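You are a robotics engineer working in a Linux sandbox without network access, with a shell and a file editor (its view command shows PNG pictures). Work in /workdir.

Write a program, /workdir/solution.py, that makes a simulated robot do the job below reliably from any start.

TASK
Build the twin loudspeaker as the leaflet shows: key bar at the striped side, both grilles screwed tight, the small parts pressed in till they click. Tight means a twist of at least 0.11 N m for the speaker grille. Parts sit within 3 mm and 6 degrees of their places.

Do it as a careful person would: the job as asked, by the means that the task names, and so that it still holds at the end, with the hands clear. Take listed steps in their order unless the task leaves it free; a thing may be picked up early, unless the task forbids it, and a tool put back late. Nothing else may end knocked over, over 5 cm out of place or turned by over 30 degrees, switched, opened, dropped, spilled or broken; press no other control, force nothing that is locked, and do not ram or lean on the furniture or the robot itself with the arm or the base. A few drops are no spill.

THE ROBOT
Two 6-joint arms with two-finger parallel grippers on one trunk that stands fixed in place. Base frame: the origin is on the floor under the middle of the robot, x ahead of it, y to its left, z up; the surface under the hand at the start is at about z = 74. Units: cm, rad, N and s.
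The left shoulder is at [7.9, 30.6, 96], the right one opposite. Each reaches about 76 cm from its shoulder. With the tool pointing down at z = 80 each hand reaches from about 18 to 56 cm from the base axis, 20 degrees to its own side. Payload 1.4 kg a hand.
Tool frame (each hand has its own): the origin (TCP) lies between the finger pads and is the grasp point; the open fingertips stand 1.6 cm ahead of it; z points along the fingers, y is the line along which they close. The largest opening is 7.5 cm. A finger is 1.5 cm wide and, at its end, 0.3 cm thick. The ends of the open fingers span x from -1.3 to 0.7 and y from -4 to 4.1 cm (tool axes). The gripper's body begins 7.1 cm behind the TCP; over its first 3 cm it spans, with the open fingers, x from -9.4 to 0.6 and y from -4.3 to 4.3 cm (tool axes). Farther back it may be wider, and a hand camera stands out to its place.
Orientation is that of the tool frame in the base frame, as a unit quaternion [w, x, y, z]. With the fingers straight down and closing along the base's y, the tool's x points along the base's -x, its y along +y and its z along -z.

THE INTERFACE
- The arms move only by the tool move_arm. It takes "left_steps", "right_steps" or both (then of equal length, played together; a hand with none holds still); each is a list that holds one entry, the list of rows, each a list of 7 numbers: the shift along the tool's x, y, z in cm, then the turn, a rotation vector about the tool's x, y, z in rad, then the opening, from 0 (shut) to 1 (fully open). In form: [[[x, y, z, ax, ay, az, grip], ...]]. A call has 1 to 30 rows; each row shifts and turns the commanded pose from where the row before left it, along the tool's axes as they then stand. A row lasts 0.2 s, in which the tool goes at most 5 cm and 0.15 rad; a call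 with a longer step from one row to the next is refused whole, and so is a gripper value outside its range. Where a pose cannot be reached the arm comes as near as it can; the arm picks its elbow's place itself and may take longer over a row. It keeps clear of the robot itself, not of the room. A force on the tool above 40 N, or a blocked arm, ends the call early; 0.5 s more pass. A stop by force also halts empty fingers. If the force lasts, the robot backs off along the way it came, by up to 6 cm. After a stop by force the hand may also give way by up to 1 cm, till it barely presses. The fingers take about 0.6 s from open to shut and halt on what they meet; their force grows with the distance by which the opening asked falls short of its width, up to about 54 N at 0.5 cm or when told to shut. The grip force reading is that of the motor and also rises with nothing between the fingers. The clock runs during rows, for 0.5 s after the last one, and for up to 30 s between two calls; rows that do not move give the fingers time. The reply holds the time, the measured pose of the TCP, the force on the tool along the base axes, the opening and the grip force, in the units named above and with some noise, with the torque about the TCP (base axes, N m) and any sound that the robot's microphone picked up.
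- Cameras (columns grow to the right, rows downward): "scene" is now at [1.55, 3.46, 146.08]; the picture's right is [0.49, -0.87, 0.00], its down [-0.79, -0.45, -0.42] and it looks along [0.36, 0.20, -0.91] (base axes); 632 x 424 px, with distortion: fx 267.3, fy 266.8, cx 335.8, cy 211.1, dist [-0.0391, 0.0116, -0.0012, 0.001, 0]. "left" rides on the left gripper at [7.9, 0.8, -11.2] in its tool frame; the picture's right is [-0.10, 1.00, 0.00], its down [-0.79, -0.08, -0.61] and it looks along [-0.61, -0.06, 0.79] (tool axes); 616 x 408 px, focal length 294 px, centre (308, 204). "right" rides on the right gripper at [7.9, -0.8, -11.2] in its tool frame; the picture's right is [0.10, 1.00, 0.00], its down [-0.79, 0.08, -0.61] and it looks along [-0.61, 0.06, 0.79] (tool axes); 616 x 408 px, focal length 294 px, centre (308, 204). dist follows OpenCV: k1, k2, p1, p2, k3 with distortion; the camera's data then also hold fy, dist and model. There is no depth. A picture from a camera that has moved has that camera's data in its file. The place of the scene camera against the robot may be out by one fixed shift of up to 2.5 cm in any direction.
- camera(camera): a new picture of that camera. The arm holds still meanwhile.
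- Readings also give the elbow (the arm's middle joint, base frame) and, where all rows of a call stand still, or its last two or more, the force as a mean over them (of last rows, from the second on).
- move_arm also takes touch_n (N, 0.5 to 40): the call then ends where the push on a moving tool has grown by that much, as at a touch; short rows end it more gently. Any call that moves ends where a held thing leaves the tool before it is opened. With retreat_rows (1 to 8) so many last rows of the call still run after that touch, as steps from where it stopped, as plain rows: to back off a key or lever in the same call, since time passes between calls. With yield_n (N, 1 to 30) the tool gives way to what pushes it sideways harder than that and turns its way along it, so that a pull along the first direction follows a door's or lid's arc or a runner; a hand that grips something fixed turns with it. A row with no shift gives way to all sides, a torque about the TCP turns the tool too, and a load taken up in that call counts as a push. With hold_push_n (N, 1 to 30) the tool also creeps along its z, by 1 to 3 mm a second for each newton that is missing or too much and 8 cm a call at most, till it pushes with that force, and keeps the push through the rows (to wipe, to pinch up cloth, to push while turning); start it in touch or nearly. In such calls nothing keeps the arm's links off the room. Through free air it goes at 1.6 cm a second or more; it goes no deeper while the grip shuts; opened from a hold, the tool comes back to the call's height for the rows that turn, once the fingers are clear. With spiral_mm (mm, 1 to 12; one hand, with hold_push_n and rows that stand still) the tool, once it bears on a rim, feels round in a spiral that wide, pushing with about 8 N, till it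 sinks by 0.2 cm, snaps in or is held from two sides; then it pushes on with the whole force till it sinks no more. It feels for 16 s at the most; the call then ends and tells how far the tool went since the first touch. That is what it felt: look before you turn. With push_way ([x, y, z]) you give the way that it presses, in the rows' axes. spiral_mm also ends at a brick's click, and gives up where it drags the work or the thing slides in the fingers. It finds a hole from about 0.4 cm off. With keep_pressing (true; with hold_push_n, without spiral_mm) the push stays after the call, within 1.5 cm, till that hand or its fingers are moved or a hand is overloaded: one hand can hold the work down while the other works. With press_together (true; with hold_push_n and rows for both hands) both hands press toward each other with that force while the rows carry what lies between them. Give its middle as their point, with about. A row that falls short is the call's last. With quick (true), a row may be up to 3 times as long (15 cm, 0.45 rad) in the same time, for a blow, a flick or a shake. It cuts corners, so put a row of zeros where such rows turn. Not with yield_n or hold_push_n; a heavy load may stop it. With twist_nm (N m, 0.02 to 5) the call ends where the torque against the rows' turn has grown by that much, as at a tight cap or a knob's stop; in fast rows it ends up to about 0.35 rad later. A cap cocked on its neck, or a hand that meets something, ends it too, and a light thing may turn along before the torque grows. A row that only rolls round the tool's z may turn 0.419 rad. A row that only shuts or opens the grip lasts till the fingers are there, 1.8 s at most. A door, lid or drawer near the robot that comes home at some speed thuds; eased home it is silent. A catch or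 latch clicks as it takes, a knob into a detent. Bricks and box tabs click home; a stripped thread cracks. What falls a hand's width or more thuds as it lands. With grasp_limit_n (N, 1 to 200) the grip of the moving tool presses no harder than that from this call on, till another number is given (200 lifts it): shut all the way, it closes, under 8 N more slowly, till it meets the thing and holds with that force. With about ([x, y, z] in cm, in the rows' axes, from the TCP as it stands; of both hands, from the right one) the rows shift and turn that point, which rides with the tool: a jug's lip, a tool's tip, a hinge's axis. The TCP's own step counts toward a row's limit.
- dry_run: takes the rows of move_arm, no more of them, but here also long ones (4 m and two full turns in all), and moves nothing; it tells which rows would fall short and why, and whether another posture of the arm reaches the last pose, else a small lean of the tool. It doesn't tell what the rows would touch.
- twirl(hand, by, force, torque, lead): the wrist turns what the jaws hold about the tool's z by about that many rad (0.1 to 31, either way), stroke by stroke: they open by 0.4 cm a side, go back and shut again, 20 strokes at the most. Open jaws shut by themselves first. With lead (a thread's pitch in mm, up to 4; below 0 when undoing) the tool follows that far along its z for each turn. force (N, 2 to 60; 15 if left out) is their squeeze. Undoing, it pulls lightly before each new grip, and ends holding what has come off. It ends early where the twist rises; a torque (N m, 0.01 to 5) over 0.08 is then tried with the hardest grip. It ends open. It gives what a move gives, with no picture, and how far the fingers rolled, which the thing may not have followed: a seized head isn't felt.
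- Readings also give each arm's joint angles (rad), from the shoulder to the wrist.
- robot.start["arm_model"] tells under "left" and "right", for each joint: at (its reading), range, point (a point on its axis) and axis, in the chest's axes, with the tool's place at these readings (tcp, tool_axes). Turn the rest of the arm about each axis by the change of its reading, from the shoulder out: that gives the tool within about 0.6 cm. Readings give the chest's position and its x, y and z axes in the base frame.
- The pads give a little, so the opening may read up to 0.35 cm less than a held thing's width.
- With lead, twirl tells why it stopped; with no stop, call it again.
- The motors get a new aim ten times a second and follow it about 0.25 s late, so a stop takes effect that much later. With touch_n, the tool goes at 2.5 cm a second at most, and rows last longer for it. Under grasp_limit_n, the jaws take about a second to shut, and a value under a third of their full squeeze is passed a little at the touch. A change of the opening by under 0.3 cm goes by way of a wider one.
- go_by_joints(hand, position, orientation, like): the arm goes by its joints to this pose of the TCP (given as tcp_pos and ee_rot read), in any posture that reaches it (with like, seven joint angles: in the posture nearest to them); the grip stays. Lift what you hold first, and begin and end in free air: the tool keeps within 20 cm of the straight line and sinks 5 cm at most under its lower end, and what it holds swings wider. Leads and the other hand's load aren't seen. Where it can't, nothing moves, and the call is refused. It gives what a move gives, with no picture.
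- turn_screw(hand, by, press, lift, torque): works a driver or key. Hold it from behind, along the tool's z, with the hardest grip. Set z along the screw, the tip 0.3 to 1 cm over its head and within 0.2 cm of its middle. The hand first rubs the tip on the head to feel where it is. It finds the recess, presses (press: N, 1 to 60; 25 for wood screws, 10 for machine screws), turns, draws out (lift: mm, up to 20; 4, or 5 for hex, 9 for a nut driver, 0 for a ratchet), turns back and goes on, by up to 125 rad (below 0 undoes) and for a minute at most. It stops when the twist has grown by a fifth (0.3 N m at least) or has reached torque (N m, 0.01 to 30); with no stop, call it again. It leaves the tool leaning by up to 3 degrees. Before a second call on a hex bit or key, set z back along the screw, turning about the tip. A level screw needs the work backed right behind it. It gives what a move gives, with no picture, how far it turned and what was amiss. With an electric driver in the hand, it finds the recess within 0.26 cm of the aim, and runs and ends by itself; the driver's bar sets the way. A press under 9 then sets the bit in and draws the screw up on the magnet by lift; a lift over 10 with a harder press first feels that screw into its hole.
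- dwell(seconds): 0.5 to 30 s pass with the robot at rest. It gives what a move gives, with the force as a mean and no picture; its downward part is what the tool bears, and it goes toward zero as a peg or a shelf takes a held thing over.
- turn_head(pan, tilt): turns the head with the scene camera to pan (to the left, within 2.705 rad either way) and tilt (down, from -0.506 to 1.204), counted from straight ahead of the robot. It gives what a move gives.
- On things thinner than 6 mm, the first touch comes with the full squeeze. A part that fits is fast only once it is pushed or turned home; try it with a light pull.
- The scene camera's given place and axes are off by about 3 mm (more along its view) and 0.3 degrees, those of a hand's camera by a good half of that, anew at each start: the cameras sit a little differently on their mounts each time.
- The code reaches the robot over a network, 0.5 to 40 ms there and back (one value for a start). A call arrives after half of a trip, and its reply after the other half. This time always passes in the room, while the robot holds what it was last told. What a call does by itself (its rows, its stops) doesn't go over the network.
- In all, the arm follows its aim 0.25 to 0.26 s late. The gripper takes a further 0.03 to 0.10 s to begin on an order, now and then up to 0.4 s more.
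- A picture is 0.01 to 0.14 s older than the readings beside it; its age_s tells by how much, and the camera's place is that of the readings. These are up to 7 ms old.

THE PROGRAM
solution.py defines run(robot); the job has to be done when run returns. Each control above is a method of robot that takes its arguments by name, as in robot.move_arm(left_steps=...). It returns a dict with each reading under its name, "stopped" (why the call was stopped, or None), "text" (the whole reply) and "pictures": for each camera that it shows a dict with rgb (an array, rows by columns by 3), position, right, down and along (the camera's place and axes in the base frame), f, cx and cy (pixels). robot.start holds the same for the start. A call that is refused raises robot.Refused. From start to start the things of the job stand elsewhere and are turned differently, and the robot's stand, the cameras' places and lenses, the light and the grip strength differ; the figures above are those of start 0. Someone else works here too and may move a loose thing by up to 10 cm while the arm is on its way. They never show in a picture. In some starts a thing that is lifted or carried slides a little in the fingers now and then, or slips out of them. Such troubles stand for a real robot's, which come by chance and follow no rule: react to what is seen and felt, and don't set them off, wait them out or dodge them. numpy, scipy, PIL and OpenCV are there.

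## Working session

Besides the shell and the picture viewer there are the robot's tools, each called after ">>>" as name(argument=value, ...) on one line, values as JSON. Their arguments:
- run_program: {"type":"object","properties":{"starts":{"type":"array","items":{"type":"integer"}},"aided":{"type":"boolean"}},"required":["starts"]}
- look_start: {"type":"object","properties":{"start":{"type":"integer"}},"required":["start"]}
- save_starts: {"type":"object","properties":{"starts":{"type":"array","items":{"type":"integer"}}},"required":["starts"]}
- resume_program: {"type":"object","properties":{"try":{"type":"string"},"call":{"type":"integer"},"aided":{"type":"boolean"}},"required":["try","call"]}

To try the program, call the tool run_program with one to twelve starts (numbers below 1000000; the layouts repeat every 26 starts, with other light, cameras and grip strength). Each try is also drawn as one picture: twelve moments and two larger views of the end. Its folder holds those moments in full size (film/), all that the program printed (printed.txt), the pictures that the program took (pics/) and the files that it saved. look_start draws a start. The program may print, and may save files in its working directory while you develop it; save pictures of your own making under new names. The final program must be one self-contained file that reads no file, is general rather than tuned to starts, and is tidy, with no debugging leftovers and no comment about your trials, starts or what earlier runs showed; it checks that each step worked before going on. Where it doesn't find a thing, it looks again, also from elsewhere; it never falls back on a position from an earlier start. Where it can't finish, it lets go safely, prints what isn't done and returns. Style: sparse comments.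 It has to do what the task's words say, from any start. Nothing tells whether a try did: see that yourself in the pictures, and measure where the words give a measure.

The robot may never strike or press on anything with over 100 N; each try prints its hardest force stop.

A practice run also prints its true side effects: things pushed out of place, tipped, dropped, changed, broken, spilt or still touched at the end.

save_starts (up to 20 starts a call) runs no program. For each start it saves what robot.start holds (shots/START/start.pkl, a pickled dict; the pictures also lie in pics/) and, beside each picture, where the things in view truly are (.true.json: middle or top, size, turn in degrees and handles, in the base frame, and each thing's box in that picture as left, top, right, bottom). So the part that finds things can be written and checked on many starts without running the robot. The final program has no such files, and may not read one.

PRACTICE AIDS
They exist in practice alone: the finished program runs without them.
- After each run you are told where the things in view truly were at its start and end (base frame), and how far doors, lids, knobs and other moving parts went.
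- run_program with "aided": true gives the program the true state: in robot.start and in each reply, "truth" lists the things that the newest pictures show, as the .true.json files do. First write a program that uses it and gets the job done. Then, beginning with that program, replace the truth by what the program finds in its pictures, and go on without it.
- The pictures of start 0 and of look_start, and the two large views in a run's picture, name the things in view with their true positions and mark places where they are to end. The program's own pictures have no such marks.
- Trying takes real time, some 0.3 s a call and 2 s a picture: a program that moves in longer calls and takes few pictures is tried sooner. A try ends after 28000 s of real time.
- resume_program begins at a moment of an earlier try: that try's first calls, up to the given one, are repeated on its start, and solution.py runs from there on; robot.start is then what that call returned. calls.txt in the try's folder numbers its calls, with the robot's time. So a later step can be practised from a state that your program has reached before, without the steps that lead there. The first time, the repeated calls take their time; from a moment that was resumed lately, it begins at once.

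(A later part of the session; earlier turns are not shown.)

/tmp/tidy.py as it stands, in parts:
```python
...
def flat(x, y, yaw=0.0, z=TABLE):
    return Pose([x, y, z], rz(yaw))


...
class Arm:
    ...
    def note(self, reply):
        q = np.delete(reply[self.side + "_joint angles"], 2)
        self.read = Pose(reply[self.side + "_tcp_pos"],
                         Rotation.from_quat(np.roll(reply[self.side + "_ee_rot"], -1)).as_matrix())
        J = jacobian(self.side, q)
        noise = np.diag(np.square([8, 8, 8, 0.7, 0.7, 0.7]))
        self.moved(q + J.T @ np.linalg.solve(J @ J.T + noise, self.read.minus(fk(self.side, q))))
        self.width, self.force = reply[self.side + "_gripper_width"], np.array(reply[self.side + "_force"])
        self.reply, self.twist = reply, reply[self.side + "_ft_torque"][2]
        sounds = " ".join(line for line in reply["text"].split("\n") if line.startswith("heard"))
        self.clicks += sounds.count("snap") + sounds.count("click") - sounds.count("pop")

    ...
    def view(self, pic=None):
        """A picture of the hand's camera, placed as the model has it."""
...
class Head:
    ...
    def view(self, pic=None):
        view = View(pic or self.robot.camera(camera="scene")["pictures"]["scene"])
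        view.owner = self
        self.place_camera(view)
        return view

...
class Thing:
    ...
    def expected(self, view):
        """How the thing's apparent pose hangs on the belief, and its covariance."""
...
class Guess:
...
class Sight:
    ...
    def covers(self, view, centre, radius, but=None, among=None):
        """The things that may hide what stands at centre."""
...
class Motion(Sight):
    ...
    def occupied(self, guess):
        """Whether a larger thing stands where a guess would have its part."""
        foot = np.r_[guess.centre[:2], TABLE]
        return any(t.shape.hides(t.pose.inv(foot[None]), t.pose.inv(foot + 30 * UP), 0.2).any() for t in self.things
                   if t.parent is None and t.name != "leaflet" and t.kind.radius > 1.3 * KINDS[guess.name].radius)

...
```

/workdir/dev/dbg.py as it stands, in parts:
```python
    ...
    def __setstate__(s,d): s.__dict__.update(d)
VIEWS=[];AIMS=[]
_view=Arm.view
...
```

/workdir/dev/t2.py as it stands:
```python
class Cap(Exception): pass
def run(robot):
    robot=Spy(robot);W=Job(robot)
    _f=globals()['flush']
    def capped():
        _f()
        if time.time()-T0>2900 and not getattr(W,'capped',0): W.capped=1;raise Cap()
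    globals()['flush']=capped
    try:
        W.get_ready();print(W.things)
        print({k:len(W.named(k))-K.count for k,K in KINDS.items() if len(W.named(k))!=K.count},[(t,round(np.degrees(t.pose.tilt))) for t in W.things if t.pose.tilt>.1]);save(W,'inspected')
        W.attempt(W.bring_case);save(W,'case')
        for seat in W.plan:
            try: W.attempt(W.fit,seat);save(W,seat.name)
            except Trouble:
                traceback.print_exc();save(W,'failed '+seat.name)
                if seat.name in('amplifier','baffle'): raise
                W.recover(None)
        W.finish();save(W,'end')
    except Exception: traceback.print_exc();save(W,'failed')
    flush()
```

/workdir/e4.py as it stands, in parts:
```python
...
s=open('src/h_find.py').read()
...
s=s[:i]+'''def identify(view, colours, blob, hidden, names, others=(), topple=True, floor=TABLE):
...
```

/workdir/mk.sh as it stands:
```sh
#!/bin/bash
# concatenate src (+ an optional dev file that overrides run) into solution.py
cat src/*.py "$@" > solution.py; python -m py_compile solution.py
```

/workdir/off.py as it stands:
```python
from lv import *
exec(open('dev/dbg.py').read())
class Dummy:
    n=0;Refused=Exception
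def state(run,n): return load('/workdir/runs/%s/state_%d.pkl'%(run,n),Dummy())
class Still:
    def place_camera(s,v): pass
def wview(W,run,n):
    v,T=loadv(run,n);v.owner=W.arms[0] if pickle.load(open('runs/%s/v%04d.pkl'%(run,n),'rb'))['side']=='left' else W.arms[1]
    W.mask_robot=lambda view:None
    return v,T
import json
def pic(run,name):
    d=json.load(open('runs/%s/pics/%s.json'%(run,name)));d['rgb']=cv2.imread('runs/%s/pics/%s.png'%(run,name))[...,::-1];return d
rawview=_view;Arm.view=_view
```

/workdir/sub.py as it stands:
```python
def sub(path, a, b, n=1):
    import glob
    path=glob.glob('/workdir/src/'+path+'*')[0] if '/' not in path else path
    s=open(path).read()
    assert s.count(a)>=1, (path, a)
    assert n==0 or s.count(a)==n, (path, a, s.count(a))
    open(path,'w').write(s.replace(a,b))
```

```bash
cd /workdir && python - <<'E'
from sub import sub
sub('i_','n, labels, stats, _ = cv2','_, labels, stats, _ = cv2')
sub('f_','blind, view.blind, view.cam = view.blind, np.zeros_like(view.blind), self.mount','view.blind, view.cam = np.zeros_like(view.blind), self.mount')
sub('g_','''        G, S = self.expected(view)
        pose, size''','''        S = self.expected(view)[1]
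        pose, size''')
sub('j_','for shape, at, grow in self.covers(view, thing.centre, thing.kind.radius, thing):','for shape, at, _ in self.covers(view, thing.centre, thing.kind.radius, thing):')
sub('m_','for cost, pose, blocking in self.bench_spots','for _, pose, blocking in self.bench_spots')
sub('m_',', blocking, "cost %.1f" % cost)',', blocking)')
E
grep -n "\.force\b" src/*.py dev/dbg.py | cut -c1-120 | head -20; python fin.py /tmp/tidy.py; ./mk.sh dev/dbg.py dev/t2.py; cat src/a_*.py src/b_*.py | sed -n 30,490p
```

```text
src/f_arm.py:99:        self.width, self.force = reply[self.side + "_gripper_width"], np.array(reply[self.side + "_force
src/l_handle.py:184:        say("rake", thing, behind, "pitch %.0f" % np.degrees(np.arccos(-tool.R[2, 2])), tip, "depth 
src/l_handle.py:188:        say("  drawn", arm.tool(tip) - tool(tip), arm.force, self.robot.n)
src/l_handle.py:232:            say("  laid", off[:3] * 10, np.degrees(off[3:]), arm.force, self.robot.n)
src/l_handle.py:317:                say("  bore", force, thing.pose.minus(seat.host.pose @ thing.home)[:3] * 10, arm.for
src/l_handle.py:428:                say("  pressed", force, (arm.tool(point) - seat.pose([0, 0, height])) * 10, arm.forc
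dev/dbg.py:28:    flush();ok=_play(self,path,*a,**k);AIMS.append((self.robot.n,self.side,ok,self.aim.copy(),self.q.copy(
dev/dbg.py:32:    a=self.q.copy();_rs(self,q);AIMS.append((self.robot.n,self.side,2,self.aim.copy(),self.q.copy(),self.b
attributes never read {'force'}
2992 lines, longest 147


def rotm(v):
    return cv2.Rodrigues(np.asarray(v, float))[0]


def rotv(R):
    return Rotation.from_matrix(R).as_rotvec()


def wrap(a, period=2 * PI):
    return (a + period / 2) % period - period / 2


def norm(v, axis=-1):
    return np.linalg.norm(v, axis=axis)


def unit(v):
    v = np.asarray(v, float)
    return v / np.maximum(norm(v), 1e-9)[..., None]


def skew(v):
    return np.array([[0, -v[2], v[1]], [v[2], 0, -v[0]], [-v[1], v[0], 0]])


class Pose:
    def __init__(self, p=(0, 0, 0), R=None):
        self.p = np.array(p, float)
        self.R = np.eye(3) if R is None else np.array(R, float)

    def __matmul__(self, o):
        return Pose(self.p + self.R @ o.p, self.R @ o.R)

    def __call__(self, pts):
        return np.asarray(pts, float) @ self.R.T + self.p

    @property
    def inv(self):
        return Pose(-self.R.T @ self.p, self.R.T)

    @property
    def yaw(self):
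        return np.arctan2(self.R[1, 0] - self.R[0, 1], self.R[0, 0] + self.R[1, 1])

    @property
    def tilt(self):
        return np.arccos(np.clip(self.R[2, 2], -1, 1))

    def shifted(self, d):
        return Pose(self.p + d, self.R)

    def nudged(self, x):
        """Shift by x[:3] and turn by x[3:] about its own origin, both in the parent's axes."""
        return Pose(self.p + x[:3], rotm(x[3:]) @ self.R)

    def minus(self, o):
        return np.r_[self.p - o.p, rotv(self.R @ o.R.T)]


def flat(x, y, yaw=0.0, z=TABLE):
    return Pose([x, y, z], rz(yaw))


# ---------------------------------------------------------------- kinematics

Q_LO = np.array([-2.583, -1.536, 0.035, -1.536, 0.035, -2.059])
Q_HI = np.array([3.019, 2.059, 3.054, 1.536, 3.107, 2.059])
WRIST_TCP = np.array([4.4, 0.0, 16.63])
UPPER, FORE, BEND = 26.4, np.hypot(6, 24.5), np.arctan2(6, 24.5)


def shoulder(side):
    return np.array([6.0, -30.0 * SIDES[side], 96.0])


def chain(side, q):
    """Joint points, joint axes and the tool's pose."""
    s = SIDES[side]
    A = rz(s * q[0])
    p1 = shoulder(side)
    p2 = p1 + 2 * A[:, 0]
    p3 = p2 + UPPER * (A @ ry(q[1]))[:, 2]
    p4 = p3 + A @ ry(q[1] + q[2]) @ [-6, 0, 24.5]
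    B = A @ ry(q[1] + q[2] + q[3])
    w = p4 + 7.4 * B[:, 2]
    R = B @ rx(s * (q[4] - PI / 2)) @ rz(s * q[5])
    axes = [s * UP, A[:, 1], A[:, 1], A[:, 1], s * B[:, 0], s * R[:, 2]]
    return np.array([p1, p2, p3, p4, w, w]), np.array(axes), Pose(w + R @ WRIST_TCP, R)


def fk(side, q):
    return chain(side, q)[2]


def jacobian(side, q):
    pts, axes, tool = chain(side, q)
    return np.vstack([np.cross(axes, tool.p - pts).T, axes.T])


def ik(side, pose):
    s = SIDES[side]
    w = pose.p - pose.R @ WRIST_TCP - shoulder(side)
    a = np.arctan2(w[1], w[0])
    M = rz(-a) @ pose.R
    pitch = np.arctan2(M[0, 2], M[2, 2]) % (2 * PI)
    r, z = np.hypot(w[0], w[1]) - 2 - 7.4 * np.sin(pitch), w[2] - 7.4 * np.cos(pitch)
    c = (r * r + z * z - UPPER ** 2 - FORE ** 2) / (2 * UPPER * FORE)
    if abs(c) > 1:
        return None
    e = np.arccos(c)
    q2 = np.arctan2(r, z) - np.arctan2(FORE * np.sin(e), UPPER + FORE * c)
    return np.array([s * a, q2, e + BEND, pitch - q2 - e - BEND,
                     PI / 2 + s * np.arcsin(np.clip(-M[1, 2], -1, 1)), s * np.arctan2(M[1, 0], M[1, 1])])


def cam_mount(side):
    s = SIDES[side]
    along = unit([-0.609, 0.06 * s, 0.791])
    right = np.array([0.0975 * s, 0.995, 0.0])
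    right = unit(right - along * (along @ right))
    return Pose([7.895, -0.778 * s, -11.23], np.c_[right, np.cross(along, right), along])


# ---------------------------------------------------------------- shapes and edge tracking

ANY, LIGHT, DARK, TEAL, RED, BLUE, GREEN, YELLOW, GREY, ORANGE = range(10)
CUES = unit([(0, 0, 0), (1, 1, 1), (-1, -1, -1), (-1, 0.35, 0.65), (1, -0.6, -0.4), (-0.7, -0.3, 1),
             (-0.8, 1, -0.2), (0.6, 0.4, -1), (1, -0.5, -0.5), (0.7, -0.1, -0.7)])


def circle(x, y, r, z, n=16):
    a = np.arange(n) * 2 * PI / n
    return np.c_[x + r * np.cos(a), y + r * np.sin(a), np.full(n, z)]


class Shape:
    """Solids that hide things and sampled edges, in a part's own frame.

    Seen from above, an edge has the part's material on its left. Its cues tell how that side differs
    from the other: one for when both faces at the edge show, one for when it is an outline."""

    def __init__(self, gap=0.25):
        self.gap = gap
        self.boxes, self.drums, self.cones, self.lumps = [], [], [], []
        self.E = np.zeros((0, 11))
        self.pen(1).paint(None)

    def paint(self, colour):
        self.colour = colour
        return self

    def lump(self, P):
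        if self.colour:
            self.lumps.append((np.array(P, float), self.colour))
        return self

    def pen(self, weight, crease=ANY, outline=None, under=False, rounded=0.0):
        self.ink = [weight, crease, crease if outline is None else outline, -1 if under else 1, rounded]
        return self

    def add(self, P, T):
        self.E = np.r_[self.E, np.c_[P, T, np.tile(self.ink, (len(P), 1))]]
        return self

    def line(self, a, b, trim=0.06):
        a, b = np.array(a, float), np.array(b, float)
        d, t = norm(b - a) - 2 * trim, unit(b - a)
        n = max(1, int(round(d / self.gap)))
        return self.add(a + t * (trim + (np.arange(n)[:, None] + 0.5) * d / n), np.tile(t, (n, 1)))

    def rect(self, x, y, hx, hy, z, trim=0.06, hole=False):
        xy = [(x - hx, y - hy), (x + hx, y - hy), (x + hx, y + hy), (x - hx, y + hy)][::-1 if hole else 1]
        for a, b in zip(xy, xy[1:] + xy[:1]):
            self.line([*a, z], [*b, z], trim)
        return self

    def ring(self, x, y, r, z, hole=False):
        n = max(12, int(round(2 * PI * r / self.gap)))
        a = (np.arange(n) + 0.5) * 2 * PI / n
        return self.add(np.c_[x + r * np.cos(a), y + r * np.sin(a), np.full(n, z)],
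                        np.c_[-np.sin(a), np.cos(a), np.zeros(n)] * (-1 if hole else 1))

    def flank(self, x, y, r0, z0, r1, z1):
        self.cones.append((x, y, r0, z0, r1, z1, self.ink))
        return self

    def box(self, x, y, hx, hy, z0, z1, holes=()):
        self.boxes.append((np.array([x - hx, y - hy, z0]), np.array([x + hx, y + hy, z1]), holes))
        return self.lump([(x + a, y + b, z) for a in (-hx, hx) for b in (-hy, hy) for z in (z0, z1)])

    def drum(self, x, y, r, z0, z1, bore=0.0):
        self.drums.append((x, y, r, z0, z1, bore))
        return self.lump(np.r_[circle(x, y, r, z0), circle(x, y, r, z1)])

    def turned(self, r, z0, z1, side, top=LIGHT, rounded=0.0):
        """A cylinder about the z axis with its edges."""
        self.drum(0, 0, r - 0.1 * rounded, z0, z1 - 0.3 * rounded)
        self.pen(1, top, top if side == ANY else side, rounded=rounded).ring(0, 0, r, z1)
        weight = 0.5 if side == ANY else 1
        return self.pen(weight, ANY, side, True).ring(0, 0, r, z0).pen(weight, side).flank(0, 0, r, z0, r, z1 - rounded)

    def block(self, hx, hy, z0, z1, side, rounded=0.0):
        cut, trim = 0.3 * rounded, rounded + 0.06
        self.box(0, 0, hx - cut, hy - cut, z0 + cut, z1 - cut)
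        self.pen(1, LIGHT, LIGHT if side == ANY else side, rounded=rounded).rect(0, 0, hx, hy, z1, trim)
        return self.pen(0.5 if side == ANY else 1, ANY, side, True, rounded).rect(0, 0, hx, hy, z0, trim)

    def distance(self, P):
        """How far each point is from the nearest solid; below zero inside it."""
        out = np.full(len(P), np.inf)
        for lo, hi, _ in self.boxes:
            d = np.maximum(lo - P, P - hi)
            out = np.minimum(out, norm(np.maximum(d, 0)) + np.minimum(d.max(1), 0))
        for x, y, r, z0, z1, bore in self.drums:
            s = np.hypot(P[:, 0] - x, P[:, 1] - y)
            a, b = np.maximum(s - r, bore - s if bore else -r), np.maximum(z0 - P[:, 2], P[:, 2] - z1)
            out = np.minimum(out, np.hypot(np.maximum(a, 0), np.maximum(b, 0)) + np.minimum(np.maximum(a, b), 0))
        return out

    def edges(self, eye):
        """Points, tangents, weights and cues of all samples, with the outlines of round bodies seen from eye."""
        rows = [self.E]
        for x, y, r0, z0, r1, z1, ink in self.cones:
            d = np.hypot(eye[0] - x, eye[1] - y)
            c = (r0 * (z1 - z0) + (r1 - r0) * (eye[2] - z0)) / max(d * (z1 - z0), 1e-6)
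            if abs(c) < 0.95:
                n = max(2, int(round(np.hypot(z1 - z0, r1 - r0) / self.gap)))
                u = ((np.arange(n) + 0.5) / n)[:, None]
                for s in (1, -1):
                    a = np.arctan2(eye[1] - y, eye[0] - x) + s * np.arccos(c)
                    lo = np.array([x + r0 * np.cos(a), y + r0 * np.sin(a), z0])
                    hi = np.array([x + r1 * np.cos(a), y + r1 * np.sin(a), z1])
                    rows.append(np.c_[lo + u * (hi - lo), np.tile([*(s * unit(hi - lo)), *ink], (n, 1))])
        E = np.concatenate(rows)
        P, T = E[:, :3], E[:, 3:6]
        above = np.where((eye[2] > P[:, 2]) | (T[:, 2] != 0), 1, -1)
        out = np.cross(T, UP)
        crease = ((out * (eye - P)).sum(1) > 0.3) & (above == E[:, 9])
        corner, graze = out + E[:, 9:10] * UP, unit(np.cross(T, eye - P))
        bulge = np.where(crease[:, None], corner * 0.707, graze * np.sign((graze * corner).sum(1))[:, None])
        return (P + E[:, 10:] * (bulge - corner), T * above[:, None], E[:, 6] * np.where(crease & (E[:, 10] > 0.06), 0.3, 1),
                np.where(crease, E[:, 7], E[:, 8]).astype(int))

    def hides(self, P, eye, grow=-0.012):
        """Which of the points P lie behind a solid, seen from eye."""
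        D = eye - P
        D = np.where(np.abs(D) < 1e-9, 1e-9, D)
        out = np.zeros(len(P), bool)

        def inside(t, x, y, r):
            return np.hypot(P[:, 0] + t * D[:, 0] - x, P[:, 1] + t * D[:, 1] - y) < r

        for lo, hi, holes in self.boxes:
            a, b = (lo - grow - P) / D, (hi + grow - P) / D
            t0, t1 = np.maximum(np.minimum(a, b).max(1), 0), np.minimum(np.maximum(a, b).min(1), 1)
            hit = t0 < t1
            for x, y, r in holes:
                hit &= ~(inside(t0, x, y, r - grow) & inside(t1, x, y, r - grow))
            out |= hit
        dd = D[:, 0] ** 2 + D[:, 1] ** 2
        for x, y, r, z0, z1, bore in self.drums:
            ox, oy = P[:, 0] - x, P[:, 1] - y
            mid = -(ox * D[:, 0] + oy * D[:, 1]) / dd
            half = np.sqrt(np.maximum(mid ** 2 - (ox ** 2 + oy ** 2 - (r + grow) ** 2) / dd, 0))
            a, b = (z0 - grow - P[:, 2]) / D[:, 2], (z1 + grow - P[:, 2]) / D[:, 2]
            t0 = np.maximum(np.maximum(mid - half, np.minimum(a, b)), 0)
            t1 = np.minimum(np.minimum(mid + half, np.maximum(a, b)), 1)
            hit = t0 < t1
            if bore:
                hit &= ~(inside(t0, x, y, bore - grow) & inside(t1, x, y, bore - grow))
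            out |= hit
        return out


class View:
    """A picture, its lens, and the camera's pose as far as it is known."""

    def __init__(self, pic):
        self.rgb = np.ascontiguousarray(pic["rgb"])
        self.h, self.w = self.rgb.shape[:2]
        self.f = np.array([pic["f"], pic.get("fy", pic["f"])], float)
        self.c = np.array([pic["cx"], pic["cy"]], float) - 0.5
        self.dist = np.array(pic["dist"], float) if "dist" in pic else None
        U, _, V = np.linalg.svd(np.c_[pic["right"], pic["down"], pic["along"]])
        self.told = Pose(pic["position"], U @ V)
        self.cam = self.told
        self.blind = np.zeros((self.h, self.w), bool)
        self.soft = cv2.GaussianBlur(self.rgb.astype(np.float32), (0, 0), 0.6)
        self.tone = 110 * np.log(1 + self.soft / 40)
        self.slope = self.owner = self.errors = self.colours = None

    def lens(self, Q):
        x = Q[..., :2] / np.maximum(Q[..., 2:], 0.5)
        if self.dist is not None:
            k1, k2, p1, p2, k3 = self.dist
            r = np.minimum((x ** 2).sum(-1), 3.0)
            a, b = x[..., 0], x[..., 1]
            g = 1 + r * (k1 + r * (k2 + r * k3))
            x = np.stack([a * g + 2 * p1 * a * b + p2 * (r + 2 * a * a),
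                          b * g + p1 * (r + 2 * b * b) + 2 * p2 * a * b], -1)
        return x * self.f + self.c

    def project(self, P):
        return self.lens(self.cam.inv(P))

    def ray(self, uv):
        x = (np.asarray(uv, float) - self.c) / self.f
        one = np.ones(x.shape[:-1] + (1,))
        y = x
        for _ in range(0 if self.dist is None else 6):
            y = y + x - (self.lens(np.concatenate([y, one], -1)) - self.c) / self.f
        return np.concatenate([y, one], -1) @ self.cam.R.T

    def at_height(self, uv, z):
        d = self.ray(uv)
        return self.cam.p + d * ((z - self.cam.p[2]) / np.minimum(d[..., 2:], -1e-3))

    def clear(self, uv, border=3):
        u, v = uv[..., 0], uv[..., 1]
        ok = (u > border) & (u < self.w - 1 - border) & (v > border) & (v < self.h - 1 - border)
        return ok & ~self.blind[np.clip(np.rint(v), 0, self.h - 1).astype(int),
                                np.clip(np.rint(u), 0, self.w - 1).astype(int)]

    def sample(self, uv, img=None):
        uv = np.asarray(uv, np.float32)
        flat_uv = uv.reshape(-1, 2)
        pad = np.zeros((-len(flat_uv) % 512, 2), np.float32)
        grid = np.r_[flat_uv, pad].reshape(-1, 512, 2)
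        img = self.tone if img is None else img
        out = cv2.remap(img, grid, None, cv2.INTER_LINEAR, borderMode=cv2.BORDER_REPLICATE)
        return out.reshape(-1, *img.shape[2:])[:len(flat_uv)].reshape(*uv.shape[:-1], *img.shape[2:])

    def outline(self, shape, pose, others=()):
        """The visible edge samples of a shape: points, pixels, inward pixel normals, weights and cues."""
        eye = pose.inv(self.cam.p)
        P, T, W, C = shape.edges(eye)
        Q = self.cam.inv(pose(P))
        uv = self.lens(Q)
        k = np.flatnonzero(self.clear(uv) & (Q[:, 2] > 3))
        k = k[~shape.hides(P[k], eye)]
        for other, at, grow in others:
            k = k[~other.hides(at.inv(pose(P[k])), at.inv(self.cam.p), grow)]
        t = (self.project(pose(P[k] + 0.01 * T[k])) - uv[k]) * 100 * shape.gap
        return P[k], uv[k], unit(t)[:, ::-1] * [1, -1], W[k] * np.minimum(norm(t) / 3, 1), C[k]

    def snap(self, uv, n, cue, reach):
        """Offset to the likeliest edge near each sample, and its strength."""
        s = np.arange(-reach - 1, reach + 1.25, 0.5)
        t = n[:, ::-1] * [1, -1]
        pts = uv[:, None, None] + s[None, :, None, None] * n[:, None, None] \
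            + np.array([-1.0, 0, 1.0])[None, None, :, None] * t[:, None, None]
        prof = self.sample(pts, self.soft).mean(2)
        step = (prof[:, 2:] - prof[:, :-2]) / np.sqrt(3)
        gain = 110 / (40 + prof[:, 1:-1])

        def strength(step):
            return np.where(cue[:, None] == ANY, norm(step), (step * CUES[cue][:, None]).sum(2))

        g = strength(step * gain)
        ok = self.clear(pts[:, 1:-1, 1], 1)
        mid = g[:, 1:-1]
        peak = (mid >= g[:, :-2]) & (mid > g[:, 2:]) & (mid > 0) & ok[:, :-2] & ok[:, 2:]
        score = peak * mid / (np.abs(mid) + 8) * np.exp(-0.7 * (s[2:-2] / reach) ** 2)
        i, j = np.arange(len(uv)), score.argmax(1) + 1
        found, g = score.max(1) > 0, strength(step * gain[i, j][:, None])
        j = np.clip(j - 1 + np.argmax([g[i, j - 1], g[i, j], g[i, j + 1]], 0), 1, g.shape[1] - 2)
        a, b, c = g[i, j - 1], g[i, j], g[i, j + 1]
        return found * (s[j + 1] + np.clip(0.25 * (a - c) / np.minimum(a - 2 * b + c, -1e-6), -0.5, 0.5)), b * found

    def shift_scores(self, uv, n, w, cue, reach):
        """How well the samples lie on edges, for every picture shift up to reach."""
        r = int(min(reach, 79))
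        if self.slope is None:
            self.slope = [np.pad(cv2.Sobel(self.tone, cv2.CV_32F, i, 1 - i, scale=0.125 / 3 ** 0.5)
                                 * ~self.blind[..., None], ((80, 80), (80, 80), (0, 0))) for i in (1, 0)]
        px = np.rint(uv).astype(int) + 80
        lo, hi = px.min(0) - r, px.max(0) + r + 1
        gx, gy = (g[lo[1]:hi[1], lo[0]:hi[0]] for g in self.slope)
        way = np.rint(np.arctan2(n[:, 1], n[:, 0]) / (PI / 8)).astype(int) % np.where(cue == ANY, 8, 16)
        total = np.zeros((2 * r + 1, 2 * r + 1), np.float32)
        for c in set(cue):
            ax, ay = (gx, gy) if c == ANY else (g @ CUES[c].astype(np.float32) for g in (gx, gy))
            for k in set(way[cue == c]):
                co, si = float(np.cos(k * PI / 8)), float(np.sin(k * PI / 8))
                across, along = ax * co + ay * si, ay * co - ax * si
                g = (across ** 2 - along ** 2).sum(2) if c == ANY else across * np.abs(across) - along ** 2
                g = np.maximum(g, 0)
                g = cv2.GaussianBlur(g / (g + 6), (0, 0), 0.8)
                pick = (cue == c) & (way == k)
                for (u, v), wk in zip(px[pick] - lo, w[pick]):
                    total += wk * g[v - r:v + r + 1, u - r:u + r + 1]
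        return total / max(w.sum(), 1e-6)


class Fit:
    def __init__(self, pose, info, match, count):
        self.pose, self.info, self.match, self.count = pose, info, match, count

    def __repr__(self):
        return "match %.2f of %d" % (self.match, self.count)


def prior_info(sigma):
    return np.diag(1 / np.asarray(sigma, float) ** 2)


def track(view, shape, start, info, others=(), reaches=(5, 3, 2, 1.5, 1.5), mean=None):
    """Refine a shape's pose in a view; info is the prior's information about mean."""
    pose, mean = start, mean or start
    H, match, total = np.zeros((6, 6)), 0.0, 0.0
    for reach in reaches:
        P, uv, n, w, cue = view.outline(shape, pose, others)
        if len(P) < 6:
            return Fit(pose, np.zeros((6, 6)), 0.0, 0)
        d, g = view.snap(uv, n, cue, reach)
        goal = ((uv + d[:, None] * n) * n).sum(1)
        sure = g * g / (g * g + 25)
        X = pose(P)
        dn = np.stack([((view.project(X + e * 0.01) - uv) * n).sum(1) * 100 for e in np.eye(3)], 1)
        J = np.c_[dn, np.cross(X - pose.p, dn)]
        scale = min(1.0, 60 / w.sum()) / 0.5 ** 2
        for width in (reach, 0.7 * reach, 0.5 * reach):
            r = goal - (view.project(pose(P)) * n).sum(1)
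            k = scale * w * sure / (1 + (r / max(width, 0.6)) ** 2) ** 2
            H = J.T @ (J * k[:, None])
            pose = pose.nudged(np.linalg.solve(H + info, J.T @ (k * r) + info @ mean.minus(pose)))
        r = goal - (view.project(pose(P)) * n).sum(1)
        total = w.sum()
        match = (w * g * g / (g * g + 4) * np.exp(-(r / 0.9) ** 2)).sum() / total
    return Fit(pose, H, match, total)


def seek(view, shape, start, info, reach, others=(), nudges=np.zeros((1, 6)), reaches=(5, 4, 3, 2, 1.5, 1.5), tries=3):
    """Like track, after a coarse search over picture shifts for each of the nudged poses."""
    found = []
    for nudge in nudges:
        pose = start.nudged(nudge)
        P, uv, n, w, cue = view.outline(shape, pose, others)
        if len(P) < 6:
            continue
        k = slice(None, None, max(1, len(P) // 300))
        score = view.shift_scores(uv[k], n[k], w[k], cue[k], reach)
        peaks = np.argwhere(score == ndimage.maximum_filter(score, 5))
        for v, u in peaks[np.argsort(-score[tuple(peaks.T)])[:tries]]:
            found.append((score[v, u], pose, pose(P).mean(0), np.array([u, v]) - len(score) // 2))
    best = Fit(start, np.zeros((6, 6)), 0.0, 0)
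    for _, pose, mid, shift in sorted(found, key=lambda f: -f[0])[:tries]:
        at = view.project(mid)
        G = np.stack([(view.project(mid + e * 0.01) - at) * 100 for e in np.eye(3)], 1)
        J = np.c_[G, -G @ skew(mid - pose.p)]
        pose = pose.nudged(np.linalg.solve(J.T @ J + info, J.T @ shift))
        fit = track(view, shape, pose, info, others, reaches, start)
        if fit.match > best.match:
            best = fit
    return best
```

```bash
cd /workdir && python - <<'E'
from sub import sub
sub('f_','''        self.width, self.force = reply[self.side + "_gripper_width"], np.array(reply[self.side + "_force"])
        self.reply, self.twist = reply, reply[self.side + "_ft_torque"][2]
''','''        self.reply, self.width, self.twist = reply, reply[self.side + "_gripper_width"], reply[self.side + "_ft_torque"][2]
''')
sub('dev/dbg.py','VIEWS=[];AIMS=[]','Arm.force=property(lambda s:np.array(s.reply[s.side+"_force"]))\nVIEWS=[];AIMS=[]')
E
python fin.py /tmp/tidy.py; ./mk.sh dev/dbg.py dev/t2.py; python - <<'E'
from off import *
W=state('046_start4',149)
print(W.arms[0].force, W.occupied(Guess('tweeter',flat(36.45,-17.15),0,0)), W.occupied(Guess('rivet',flat(61.55,-0.9),0,0)))
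E
rm -rf src_047; cp -r src src_047
```

```text
attributes never read set()
2991 lines, longest 147
[2.5 2.7 0.3] True False
```

>>> run_program(starts=[159,160,165,178])

```text
start 159: the program ran to its end; ended at 2680 s after 1181 calls; force stops 0; side effects: none; picture: runs/047_start159/film.png
truly, at the start (base frame, cm): speaker case middle [59.7, 8.7, 76.5], turned -139.0 degrees; damping pad middle [58.8, 44.7, 75.0], turned 2.0 degrees; damping pad middle [61.6, 39.1, 75.0], turned -105.0 degrees; baffle plate middle [43.9, 35.7, 74.7], turned -97.0 degrees; speaker driver middle [43.1, -2.1, 75.5], turned -165.0 degrees; speaker driver middle [43.5, -31.9, 75.5], turned -164.0 degrees; radio module middle [33.6, -13.4, 74.7], turned 143.0 degrees; push rivet middle [68.0, -35.4, 75.0], turned -151.0 degrees; push rivet middle [44.8, 8.1, 75.0], turned 142.0 degrees; push rivet middle [51.3, -9.6, 75.0], turned 51.0 degrees; push rivet middle [41.8, -23.3, 75.0], turned -41.0 degrees; speaker grille middle [72.8, -24.8, 74.6], turned 14.0 degrees; speaker grille middle [51.0, -36.0, 74.6], turned 91.0 degrees; tweeter middle [58.5, -34.7, 75.1], turned -130.0 degrees; bass tube middle [70.6, -10.4, 75.7], turned -84.0 degrees; red button middle [35.8, 5.6, 74.8], turned 101.0 degrees
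truly, at the end (base frame, cm): speaker case middle [40.5, 17.2, 76.5], turned 176.0 degrees; battery pack middle [45.4, 18.3, 75.5], turned -4.0 degrees; amplifier board middle [61.2, 33.1, 74.7], turned -93.0 degrees; damping pad middle [45.2, 13.1, 75.6], turned 176.0 degrees; damping pad middle [35.3, 13.8, 75.6], turned 176.0 degrees; baffle plate middle [43.9, 35.7, 74.7], turned -97.0 degrees; speaker driver middle [43.1, -2.1, 75.5], turned -165.0 degrees; speaker driver middle [43.5, -31.9, 75.5], turned -164.0 degrees; radio module middle [33.6, -13.4, 74.7], turned 143.0 degrees; push rivet middle [44.8, 8.1, 75.0], turned 142.0 degrees; speaker grille middle [72.8, -24.8, 74.6], turned 14.0 degrees; speaker grille middle [51.0, -36.0, 74.6], turned 91.0 degrees; tweeter middle [58.5, -34.7, 75.1], turned -130.0 degrees; bass tube middle [70.6, -10.4, 75.7], turned -84.0 degrees; red button middle [35.8, 5.6, 74.8], turned 101.0 degrees; yellow button middle [45.3, -11.7, 74.8], turned -129.0 degrees
445 ['0.48/0.45', '0.43/0.38', '0.52/0.56'] []
  rethink amplifier [60.63 34.1 ] 0 1 m0.50 margin 161 of 161 ['0.50/0.46'] []
  rethink amplifier [60.54 34.26] 0 2 m0.47 margin 261 of 261 ['0.50/0.46', '0.44/0.39'] []
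  rethink amplifier [60.51 34.11] 0 1 m0.49 margin 160 of 160 ['0.49/0.46'] []
  rethink amplifier [60.58 33.97] 0 2 m0.50 margin 306 of 306 ['0.49/0.46', '0.52/0.50'] []
  rethink amplifier [60.52 34.09] 0 1 m0.48 margin 156 of 156 ['0.48/0.46'] []
  rethink amplifier [60.61 34.28] 0 2 m0.47 margin 259 of 259 ['0.49/0.46', '0.45/0.39'] []
Traceback (most recent call last):
  File "solution.py", line 3121, in run
    try: W.attempt(W.fit,seat);save(W,seat.name)
         ~~~~~~~~~^^^^^^^^^^^^
  File "solution.py", line 2859, in attempt
    return step(*details)
  File "solution.py", line 2951, in fit
    arm, place = self.fetch(seat)
                 ~~~~~~~~~~^^^^^^
  File "solution.py", line 2936, in fetch
    self.make_room(thing)
    ~~~~~~~~~~~~~~^^^^^^^
  File "solution.py", line 2909, in make_room
    self.inspect(19)
    ~~~~~~~~~~~~^^^^
  File "solution.py", line 1937, in inspect
    view = len(before) < 4 and self.look_at(np.mean(near + [spot], 0), 19 if thing.looks else distance,
                               ~~~~~~~~~~~~^^^^^^^^^^^^^^^^^^^^^^^^^^^^^^^^^^^^^^^^^^^^^^^^^^^^^^^^^^^^
  File "solution.py", line 1758, in look_at
    self.travel(best[1], best[2])
    ~~~~~~~~~~~^^^^^^^^^^^^^^^^^^
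  File "solution.py", line 1713, in travel
    if arm.lead(self.route(arm, q), speed=speed):
       ~~~~~~~~^^^^^^^^^^^^^^^^^^^^^^^^^^^^^^^^^
  File "solution.py", line 1044, in lead
    return self.play(aims, **options)
           ~~~~~~~~~^^^^^^^^^^^^^^^^^
  File "solution.py", line 3053, in _p
    flush();ok=_play(self,path,*a,**k);AIMS.append((self.robot.n,self.side,ok,self.aim.copy(),self.q.copy(),self.bias.copy(),self.force.copy(),np.array(self.reply[self.side+'_ft_torque'])));return ok
    ~~~~~^^
  File "solution.py", line 3114, in capped
    if time.time()-T0>2900 and not getattr(W,'capped',0): W.capped=1;raise Cap()
                                                                     ^^^^^^^^^^^
<run_path>.Cap
== state failed after call 1181 real 2901 s, cpu 814

start 160: the program ran to its end; ended at 2358 s after 1519 calls; force stops 0; side effects: none; picture: runs/047_start160/film.png
truly, at the start (base frame, cm): speaker case middle [54.5, 14.0, 76.5], turned 98.0 degrees; battery pack middle [70.8, 52.0, 74.9], turned -24.0 degrees; amplifier board middle [34.8, 60.5, 74.7], turned -75.0 degrees; damping pad middle [53.8, 67.7, 75.0], turned -171.0 degrees; damping pad middle [64.8, 35.5, 75.0], turned -56.0 degrees; baffle plate middle [45.3, 40.7, 74.7], turned -17.0 degrees; speaker driver middle [28.0, -9.6, 75.5], turned 24.0 degrees; speaker driver middle [28.1, 9.9, 75.5], turned -101.0 degrees; radio module middle [73.7, -4.4, 74.7], turned 28.0 degrees; push rivet middle [44.6, 13.0, 75.0], turned -139.0 degrees; push rivet middle [43.0, 18.0, 75.0], turned 21.0 degrees; speaker grille middle [41.0, -24.0, 74.6], turned 87.0 degrees; speaker grille middle [50.9, -25.5, 74.6], turned -40.0 degrees; tweeter middle [70.7, -18.4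, 75.1], turned 7.0 degrees; bass tube middle [60.2, -30.2, 75.7], turned -105.0 degrees; red button middle [38.3, 13.1, 74.8], turned 38.0 degrees
truly, at the end (base frame, cm): speaker case middle [33.7, 23.9, 76.5], turned 68.0 degrees; baffle plate middle [33.7, 23.9, 79.1], turned 67.0 degrees; push rivet middle [34.0, 13.1, 78.6], turned -178.0 degrees; push rivet middle [25.8, 16.4, 78.6], turned 23.0 degrees; push rivet middle [41.5, 31.4, 78.6], turned -110.0 degrees; push rivet middle [33.4, 34.7, 78.6], turned 129.0 degrees; speaker grille middle [30.1, 18.5, 79.6], turned -23.0 degrees; speaker grille middle [35.0, 30.3, 79.6], turned -127.0 degrees; tweeter middle [30.6, 25.2, 78.8], turned 70.0 degrees; bass tube middle [34.1, 23.7, 77.8], turned -20.0 degrees; red button middle [35.3, 17.8, 79.8], turned 42.0 degrees; white button middle [36.3, 20.4, 79.8], turned 90.0 degrees; yellow button middle [37.4, 23.0, 79.8], turned -4.0 degrees; volume knob middle [39.0, 26.7, 80.1], turned 54.0 degrees
ip miss [ 0.46  0.08 -0.53]  width 1.26 of 1.4 19.3 1445
   hosts [match 0.83 of 182, match 0.83 of 238] [0, 1]   held match 0.63 of 39 1 [0.47 0.   2.3 ] [-0.2  -0.52 27.45]  1449
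   hosts [match 0.81 of 159, match 0.85 of 206] [1, 0]   held match 0.85 of 36 7 [0.41 0.   2.28] [-0.86 -1.25 28.13]  1455
   hosts [match 0.81 of 164, match 0.84 of 199] [0, 1]   held match 0.90 of 36 1 [0.4  0.   2.27] [-0.8  -1.34 28.03]  1457
  aligned [ 0.13 -0.28 10.78] [-0.48 -1.49  0.45] 1457
  lowered [-0.5   0.07  2.05] [-0.23 -0.77  0.42] to 0.6999999999999995 1458
  bore 3 [-0.64  0.1   1.95] [ 0.5 -1.1  4.2] 1459
   hosts [match 0.85 of 188, match 0.83 of 193] [1, 0]  seated? [match 0.87 of 60, match 0.87 of 58] [2, 5] [array([-0.1,  7. ,  9.7,  2.9, -0.6,  0. ]), array([-0.2,  6.8,  9.5,  2.3, -0.5, -0. ])] 1466
  pressed 2 [1.04 0.56 2.76] [0.1 0.9 4.6] 1470
  pressed 7 [0.6  0.81 1.73] [ 1.8 -0.3  8.5] 1472
  #1473 move_arm heard: snap
  pressed 13 [0.85 0.86 0.51] [-1.  -0.3 13.7] 1473
   hosts [match 0.81 of 219, match 0.82 of 195] [0, 0]  seated? [match 0.88 of 53, match 0.86 of 53] [1, 1] [array([-0.1,  5.1,  7.2,  0.8, -0.6,  0. ]), array([-0.2,  4.6,  6.8,  0.1, -0.2, -0. ])] 1476
== state white after call 1476 real 2782 s, cpu 340
fit red at 38.5, 13.2 left pitch -11 cost 1.3 short 0.1
  grip miss [-0.2   0.19  0.73]  width 1.27 of 1.4 19.3 1490
   hosts [match 0.88 of 213, match 0.92 of 159] [2, 1]   held match 0.88 of 34 1 [-0.25  0.    2.22] [-0.72 -1.02  4.89]  1494
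   hosts [match 0.89 of 198, match 0.90 of 136] [1, 1]   held match 0.91 of 32 0 [-0.24  0.    2.22] [ 0.11 -0.07  5.23]  1499
  aligned [-0.06  0.13 11.  ] [ 0.09 -0.06  0.13] 1499
  lowered [0.38 0.01 2.93] [0.24 0.25 0.09] to 0.6999999999999995 1500
  bore 3 [ 0.58 -0.13  2.89] [-2.4  1.1  2.5] 1501
   hosts [match 0.88 of 244, match 0.87 of 160] [1, 0]  seated? [match 0.63 of 42, match 0.62 of 50] [0, 1] [array([-0.2,  0.1,  1.5, -0.8,  1.5,  0. ]), array([-0.2, -0.2,  0.7, -0.9,  0.8, -0. ])] 1506
  pressed 2 [-0.21 -0.27  2.63] [-0.4  0.1  3.3] 1512
  pressed 7 [-0.84 -0.4   1.39] [-0.3  0.4  6.6] 1514
  #1515 move_arm heard: snap
  pressed 13 [-1.04 -0.31  0.42] [ 1.7 -0.5 12.6] 1515
   hosts [match 0.79 of 190, match 0.80 of 151] [0, 0]  seated? [match 0.53 of 60, match 0.69 of 50] [5, 0] [array([ 3.3,  8.9, 10.9,  6.9, -3. , -0. ]), array([-0. ,  0.1,  0.2, -0.3,  0.2, -0. ])] 1518
== state red after call 1518 real 2851 s, cpu 344
== state end after call 1519 real 2855 s, cpu 344

start 165: the program ran to its end; ended at 2067 s after 1454 calls; force stops 0; side effects: none; picture: runs/047_start165/film.png
truly, at the start (base frame, cm): speaker case middle [57.0, 14.8, 76.5], turned 0.0 degrees; battery pack middle [68.4, 47.3, 74.9], turned -63.0 degrees; amplifier board middle [47.3, 51.7, 74.7], turned 67.0 degrees; damping pad middle [65.3, 57.4, 75.0], turned -124.0 degrees; damping pad middle [29.9, 55.0, 75.0], turned 13.0 degrees; baffle plate middle [42.3, 33.2, 74.7], turned 33.0 degrees; speaker driver middle [35.2, 3.6, 75.5], turned -30.0 degrees; speaker driver middle [77.1, -8.5, 75.5], turned -32.0 degrees; radio module middle [46.5, -11.0, 74.9], turned -66.0 degrees; push rivet middle [41.2, -3.6, 75.0], turned -141.0 degrees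; push rivet middle [26.1, -1.0, 75.0], turned 35.0 degrees; push rivet middle [27.8, -26.9, 75.0], turned -50.0 degrees; push rivet middle [42.7, 6.8, 75.0], turned -14.0 degrees; speaker grille middle [36.1, -17.1, 74.6], turned 172.0 degrees; speaker grille middle [39.4, -35.5, 74.6], turned -167.0 degrees; tweeter middle [65.6, -1.2, 75.1], turned 82.0 degrees
truly, at the end (base frame, cm): speaker case middle [40.0, 16.2, 76.5], turned 14.0 degrees; baffle plate middle [40.0, 16.2, 79.1], turned 14.0 degrees; push rivet middle [31.4, 9.6, 78.6], turned -140.0 degrees; push rivet middle [29.3, 18.2, 78.6], turned 63.0 degrees; push rivet middle [50.6, 14.3, 78.6], turned 4.0 degrees; push rivet middle [48.6, 22.8, 78.6], turned 7.0 degrees; speaker grille middle [46.0, 18.9, 79.6], turned 54.0 degrees; speaker grille middle [33.5, 15.9, 79.6], turned 66.0 degrees; tweeter middle [39.3, 19.4, 78.8], turned 127.0 degrees; bass tube middle [40.2, 15.7, 77.8], turned -40.0 degrees; red button middle [36.1, 11.3, 79.8], turned 92.0 degrees; white button middle [38.8, 12.0, 79.8], turned 135.0 degrees; yellow button middle [41.5, 12.6, 79.8], turned 165.0 degrees; volume knob middle [45.4, 13.6, 80.1], turned -63.0 degrees

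   hosts [match 0.80 of 231, match 0.78 of 125] [0, 3]   held match 0.85 of 31 0 [ 0.17 -0.01  2.42] [  0.03   0.03 -30.74]  1414
  aligned [ 0.23  0.11 10.78] [-0.04  0.02  0.36] 1414
  lowered [-0.33  0.26  1.82] [0.29 0.64 0.34] to 0.6999999999999995 1415
  bore 3 [-0.28  0.43  1.67] [ 0.6 -0.6  3.9] 1416
   hosts [match 0.77 of 264, match 0.74 of 129] [0, 3]  seated? [match 0.68 of 51, match 0.60 of 51] [1, 1] [array([ 1.8, -2.5, -1.2, -4.4, -1.8,  0. ]), array([-0.1,  0.1,  1.9, -1.1, -0.5,  0. ])] 1423
   hosts [match 0.76 of 254, match 0.76 of 142] [3, 2]  locate match 0.73 of 67 [-4.94 -3.95  1.17] [-15.45 -25.87 -43.72] 1425
   hosts [match 0.69 of 296, match 0.76 of 131] [0, 5]  locate match 0.53 of 67 [-4.66 -4.25  0.48] [-14.81 -25.78 -43.87] 1427
   hosts [match 0.88 of 150, match 0.77 of 129] [6, 4]  locate match 0.33 of 65 [-4.66 -4.26  0.48] [-14.8  -25.8  -43.87] 1429
   hosts [match 0.76 of 143, match 0.65 of 97] [2, 3]  locate match 0.35 of 63 [-4.66 -4.25  0.48] [-14.81 -25.8  -43.87] 1431
   hosts [match 0.70 of 99, match 0.69 of 136] [0, 1]  locate match 0.30 of 66 [-4.66 -4.26  0.48] [-14.8  -25.8  -43.87] 1433
Looking for the red again.
Traceback (most recent call last):
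  File "solution.py", line 2620, in check_seated
    self.locate(thing)
    ~~~~~~~~~~~^^^^^^^
  File "solution.py", line 2582, in locate
    raise Lost(thing)
<run_path>.Lost: red at 36.5, 10.9
 1433
   hosts [match 0.75 of 259, match 0.73 of 137] [1, 3]  locate match 0.76 of 39 [-4.75 -4.2   0.37] [ -6.21  -6.7  -44.25] 1436
   hosts [match 0.66 of 293, match 0.80 of 117] [1, 5]  locate match 0.71 of 40 [-4.98 -3.85  0.74] [ -1.86  -2.51 -44.37] 1438
   hosts [match 0.77 of 190, match 0.73 of 129] [1, 4]  locate match 0.66 of 54 [-5.02 -3.87  0.71] [ -2.96  -0.87 -44.32] 1440
   hosts [match 0.76 of 293, match 0.73 of 143] [1, 2]  seated? [match 0.69 of 46, match 0.63 of 46] [1, 1] [array([ 1.1, -2. , -0. , -4.5, -2.1,  0. ]), array([-0.9,  0.9,  3.8, -0.8, -0.6,  0. ])] 1442
  pressed 2 [-1.25  0.34  2.81] [-0.5 -1.   3.7] 1447
  pressed 7 [-1.62  0.27  1.46] [ 0.3 -0.1  8.9] 1449
  #1450 move_arm heard: snap
  pressed 13 [-1.63  0.33  0.38] [ 1.2 -0.8 13.1] 1450
   hosts [match 0.79 of 265, match 0.75 of 138] [0, 2]  seated? [match 0.48 of 61, match 0.61 of 52] [4, 1] [array([-6.7,  6.7, 11.1,  3.7,  6. , -0. ]), array([-1.2,  1.2,  2.8, -0.2,  0. ,  0. ])] 1453
== state red after call 1453 real 2465 s, cpu 155
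== state end after call 1454 real 2469 s, cpu 155

start 178: the program ran to its end; ended at 2197 s after 1451 calls; force stops 2, the hardest at 40 N; side effects: none; picture: runs/047_start178/film.png
truly, at the start (base frame, cm): speaker case middle [54.0, 10.0, 76.5], turned -104.0 degrees; battery pack middle [54.8, 54.0, 74.9], turned -13.0 degrees; amplifier board middle [70.3, 21.9, 74.7], turned 107.0 degrees; damping pad middle [74.7, 38.0, 75.0], turned 129.0 degrees; damping pad middle [37.3, 35.7, 75.0], turned 52.0 degrees; baffle plate middle [47.0, 35.5, 74.7], turned -89.0 degrees; speaker driver middle [41.9, -12.0, 75.5], turned -91.0 degrees; speaker driver middle [35.8, 12.8, 75.5], turned 134.0 degrees; radio module middle [67.8, -8.3, 74.7], turned 166.0 degrees; push rivet middle [49.7, -29.7, 75.0], turned 58.0 degrees; push rivet middle [43.7, -31.1, 75.0], turned -43.0 degrees; push rivet middle [48.0, -24.6, 75.0], turned -85.0 degrees; speaker grille middle [37.5, -28.5, 74.6], turned -166.0 degrees; speaker grille middle [43.0, -41.1, 74.6], turned -162.0 degrees; tweeter middle [40.8, -5.1, 75.1], turned 130.0 degrees; bass tube middle [47.7, -10.8, 75.7], turned -9.0 degrees
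truly, at the end (base frame, cm): speaker case middle [36.8, 10.2, 76.5], turned -74.0 degrees; baffle plate middle [36.8, 10.2, 79.1], turned -74.0 degrees; push rivet middle [76.3, 0.0, 74.5], turned -104.0 degrees; push rivet middle [43.7, 1.9, 78.6], turned 99.0 degrees; push rivet middle [29.9, 18.6, 78.6], turned 7.0 degrees; push rivet middle [38.4, 20.9, 78.6], turned -15.0 degrees; speaker grille middle [39.6, 4.3, 79.6], turned 57.0 degrees; speaker grille middle [36.2, 16.6, 79.6], turned 93.0 degrees; tweeter middle [39.9, 11.0, 78.8], turned 146.0 degrees; bass tube middle [36.3, 10.0, 77.8], turned 19.0 degrees; red button middle [31.8, 13.9, 79.8], turned -105.0 degrees; white button middle [32.5, 11.2, 79.8], turned -25.0 degrees; yellow button middle [33.3, 8.6, 79.8], turned 20.0 degrees; volume knob middle [34.3, 4.7, 80.1], turned -173.0 degrees
87 of 274, match 0.89 of 204] [2, 12]   held match 0.62 of 32 2 [-0.29 -0.01  2.32] [-1.61 -0.78 73.12]  1380
   hosts [match 0.84 of 264, match 0.87 of 181] [1, 10]   held match 0.71 of 32 2 [-0.28 -0.01  2.34] [-1.5   0.12 74.57]  1389
   hosts [match 0.85 of 265, match 0.88 of 188] [2, 8]   held match 0.62 of 33 6 [-0.3  -0.01  2.33] [-0.78 -0.13 74.63]  1391
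  aligned [-0.26  0.17  9.73] [-0.47 -0.53  1.21] 1391
  lowered [ 0.54 -0.37  3.58] [-0.72 -0.79  1.18] to 0.931147183191313 1392
  bore 3 [ 0.02 -0.28  1.06] [0.7 3.1 3. ] 1393
   hosts [match 0.88 of 280, match 0.85 of 184] [2, 8]  seated? [match 0.75 of 52, match 0.75 of 53] [6, 3] [array([-2.6,  2. ,  7.6,  3.7,  9.6, -0. ]), array([ 0.7,  2. , 10.4,  1.8, -1.1, -0. ])] 1400
  pressed 2 [-0.34 -0.01  1.68] [1.1 2.9 3.7] 1406
  pressed 7 [-1.2  -0.04 -0.49] [-0.8 -1.2  6.3] 1407
  #1408 move_arm heard: snap
  pressed 13 [-1.52  0.05 -2.75] [ 1.2  1.8 13.2] 1408
   hosts [match 0.72 of 236, match 0.83 of 200] [1, 4]  seated? [match 0.86 of 53, match 0.84 of 53] [1, 1] [array([ 2. ,  3.8,  7.1,  1.8, -0.4, -0. ]), array([ 1.8,  3.3,  6.8,  0.4, -0.1,  0. ])] 1411
== state white after call 1411 real 2513 s, cpu 253
fit red at 32.1, -20.1 right pitch 10 cost 0.2 short 0.1
  grip miss [ 0.66  0.48 -0.25]  width 1.27 of 1.4 18.8 1418
   hosts [match 0.68 of 228, match 0.88 of 165] [3, 6]   held match 0.80 of 37 1 [0.38 0.01 2.41] [ 0.07  0.33 38.63]  1422
   hosts [match 0.68 of 212, match 0.84 of 143] [1, 12]   held match 0.88 of 30 1 [0.39 0.01 2.42] [-0.12  0.18 38.33]  1427
   hosts [match 0.69 of 206, match 0.86 of 147] [1, 5]   held match 0.88 of 31 0 [0.4  0.01 2.42] [ 0.09  0.27 38.2 ]  1431
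  aligned [ 0.35  0.1  11.08] [ 0.03  0.29 -0.83] 1431
  lowered [-0.05  0.15  0.96] [-0.4   0.58 -0.84] to 0.6999999999999995 1432
  bore 3 [-0.04  0.26  0.03] [2.2 4.8 5.2] 1433
   hosts [match 0.69 of 239, match 0.83 of 141] [1, 8]  seated? [match 0.75 of 41, match 0.68 of 52] [0, 1] [array([ 0.5, -1.5,  2.7, -2. ,  1.8, -0. ]), array([-0.9,  0.6, -0.1,  0.8,  1.5,  0. ])] 1440
  pressed 2 [0.55 1.52 1.65] [3.3 6.5 4.7] 1445
  #1446 move_arm heard: snap
  pressed 7 [ 0.29  1.27 -0.96] [1.6 2.6 9. ] 1446
   hosts [match 0.68 of 238, match 0.83 of 137] [1, 5]  seated? [match 0.82 of 37, match 0.69 of 51] [1, 1] [array([-0.9, -0.6,  0.1, -1.1,  3. ,  0. ]), array([-0.2, -0.2,  0.2,  0.4,  0.3,  0. ])] 1449
== state red after call 1449 real 2588 s, cpu 255
== state end after call 1451 real 2595 s, cpu 255
```

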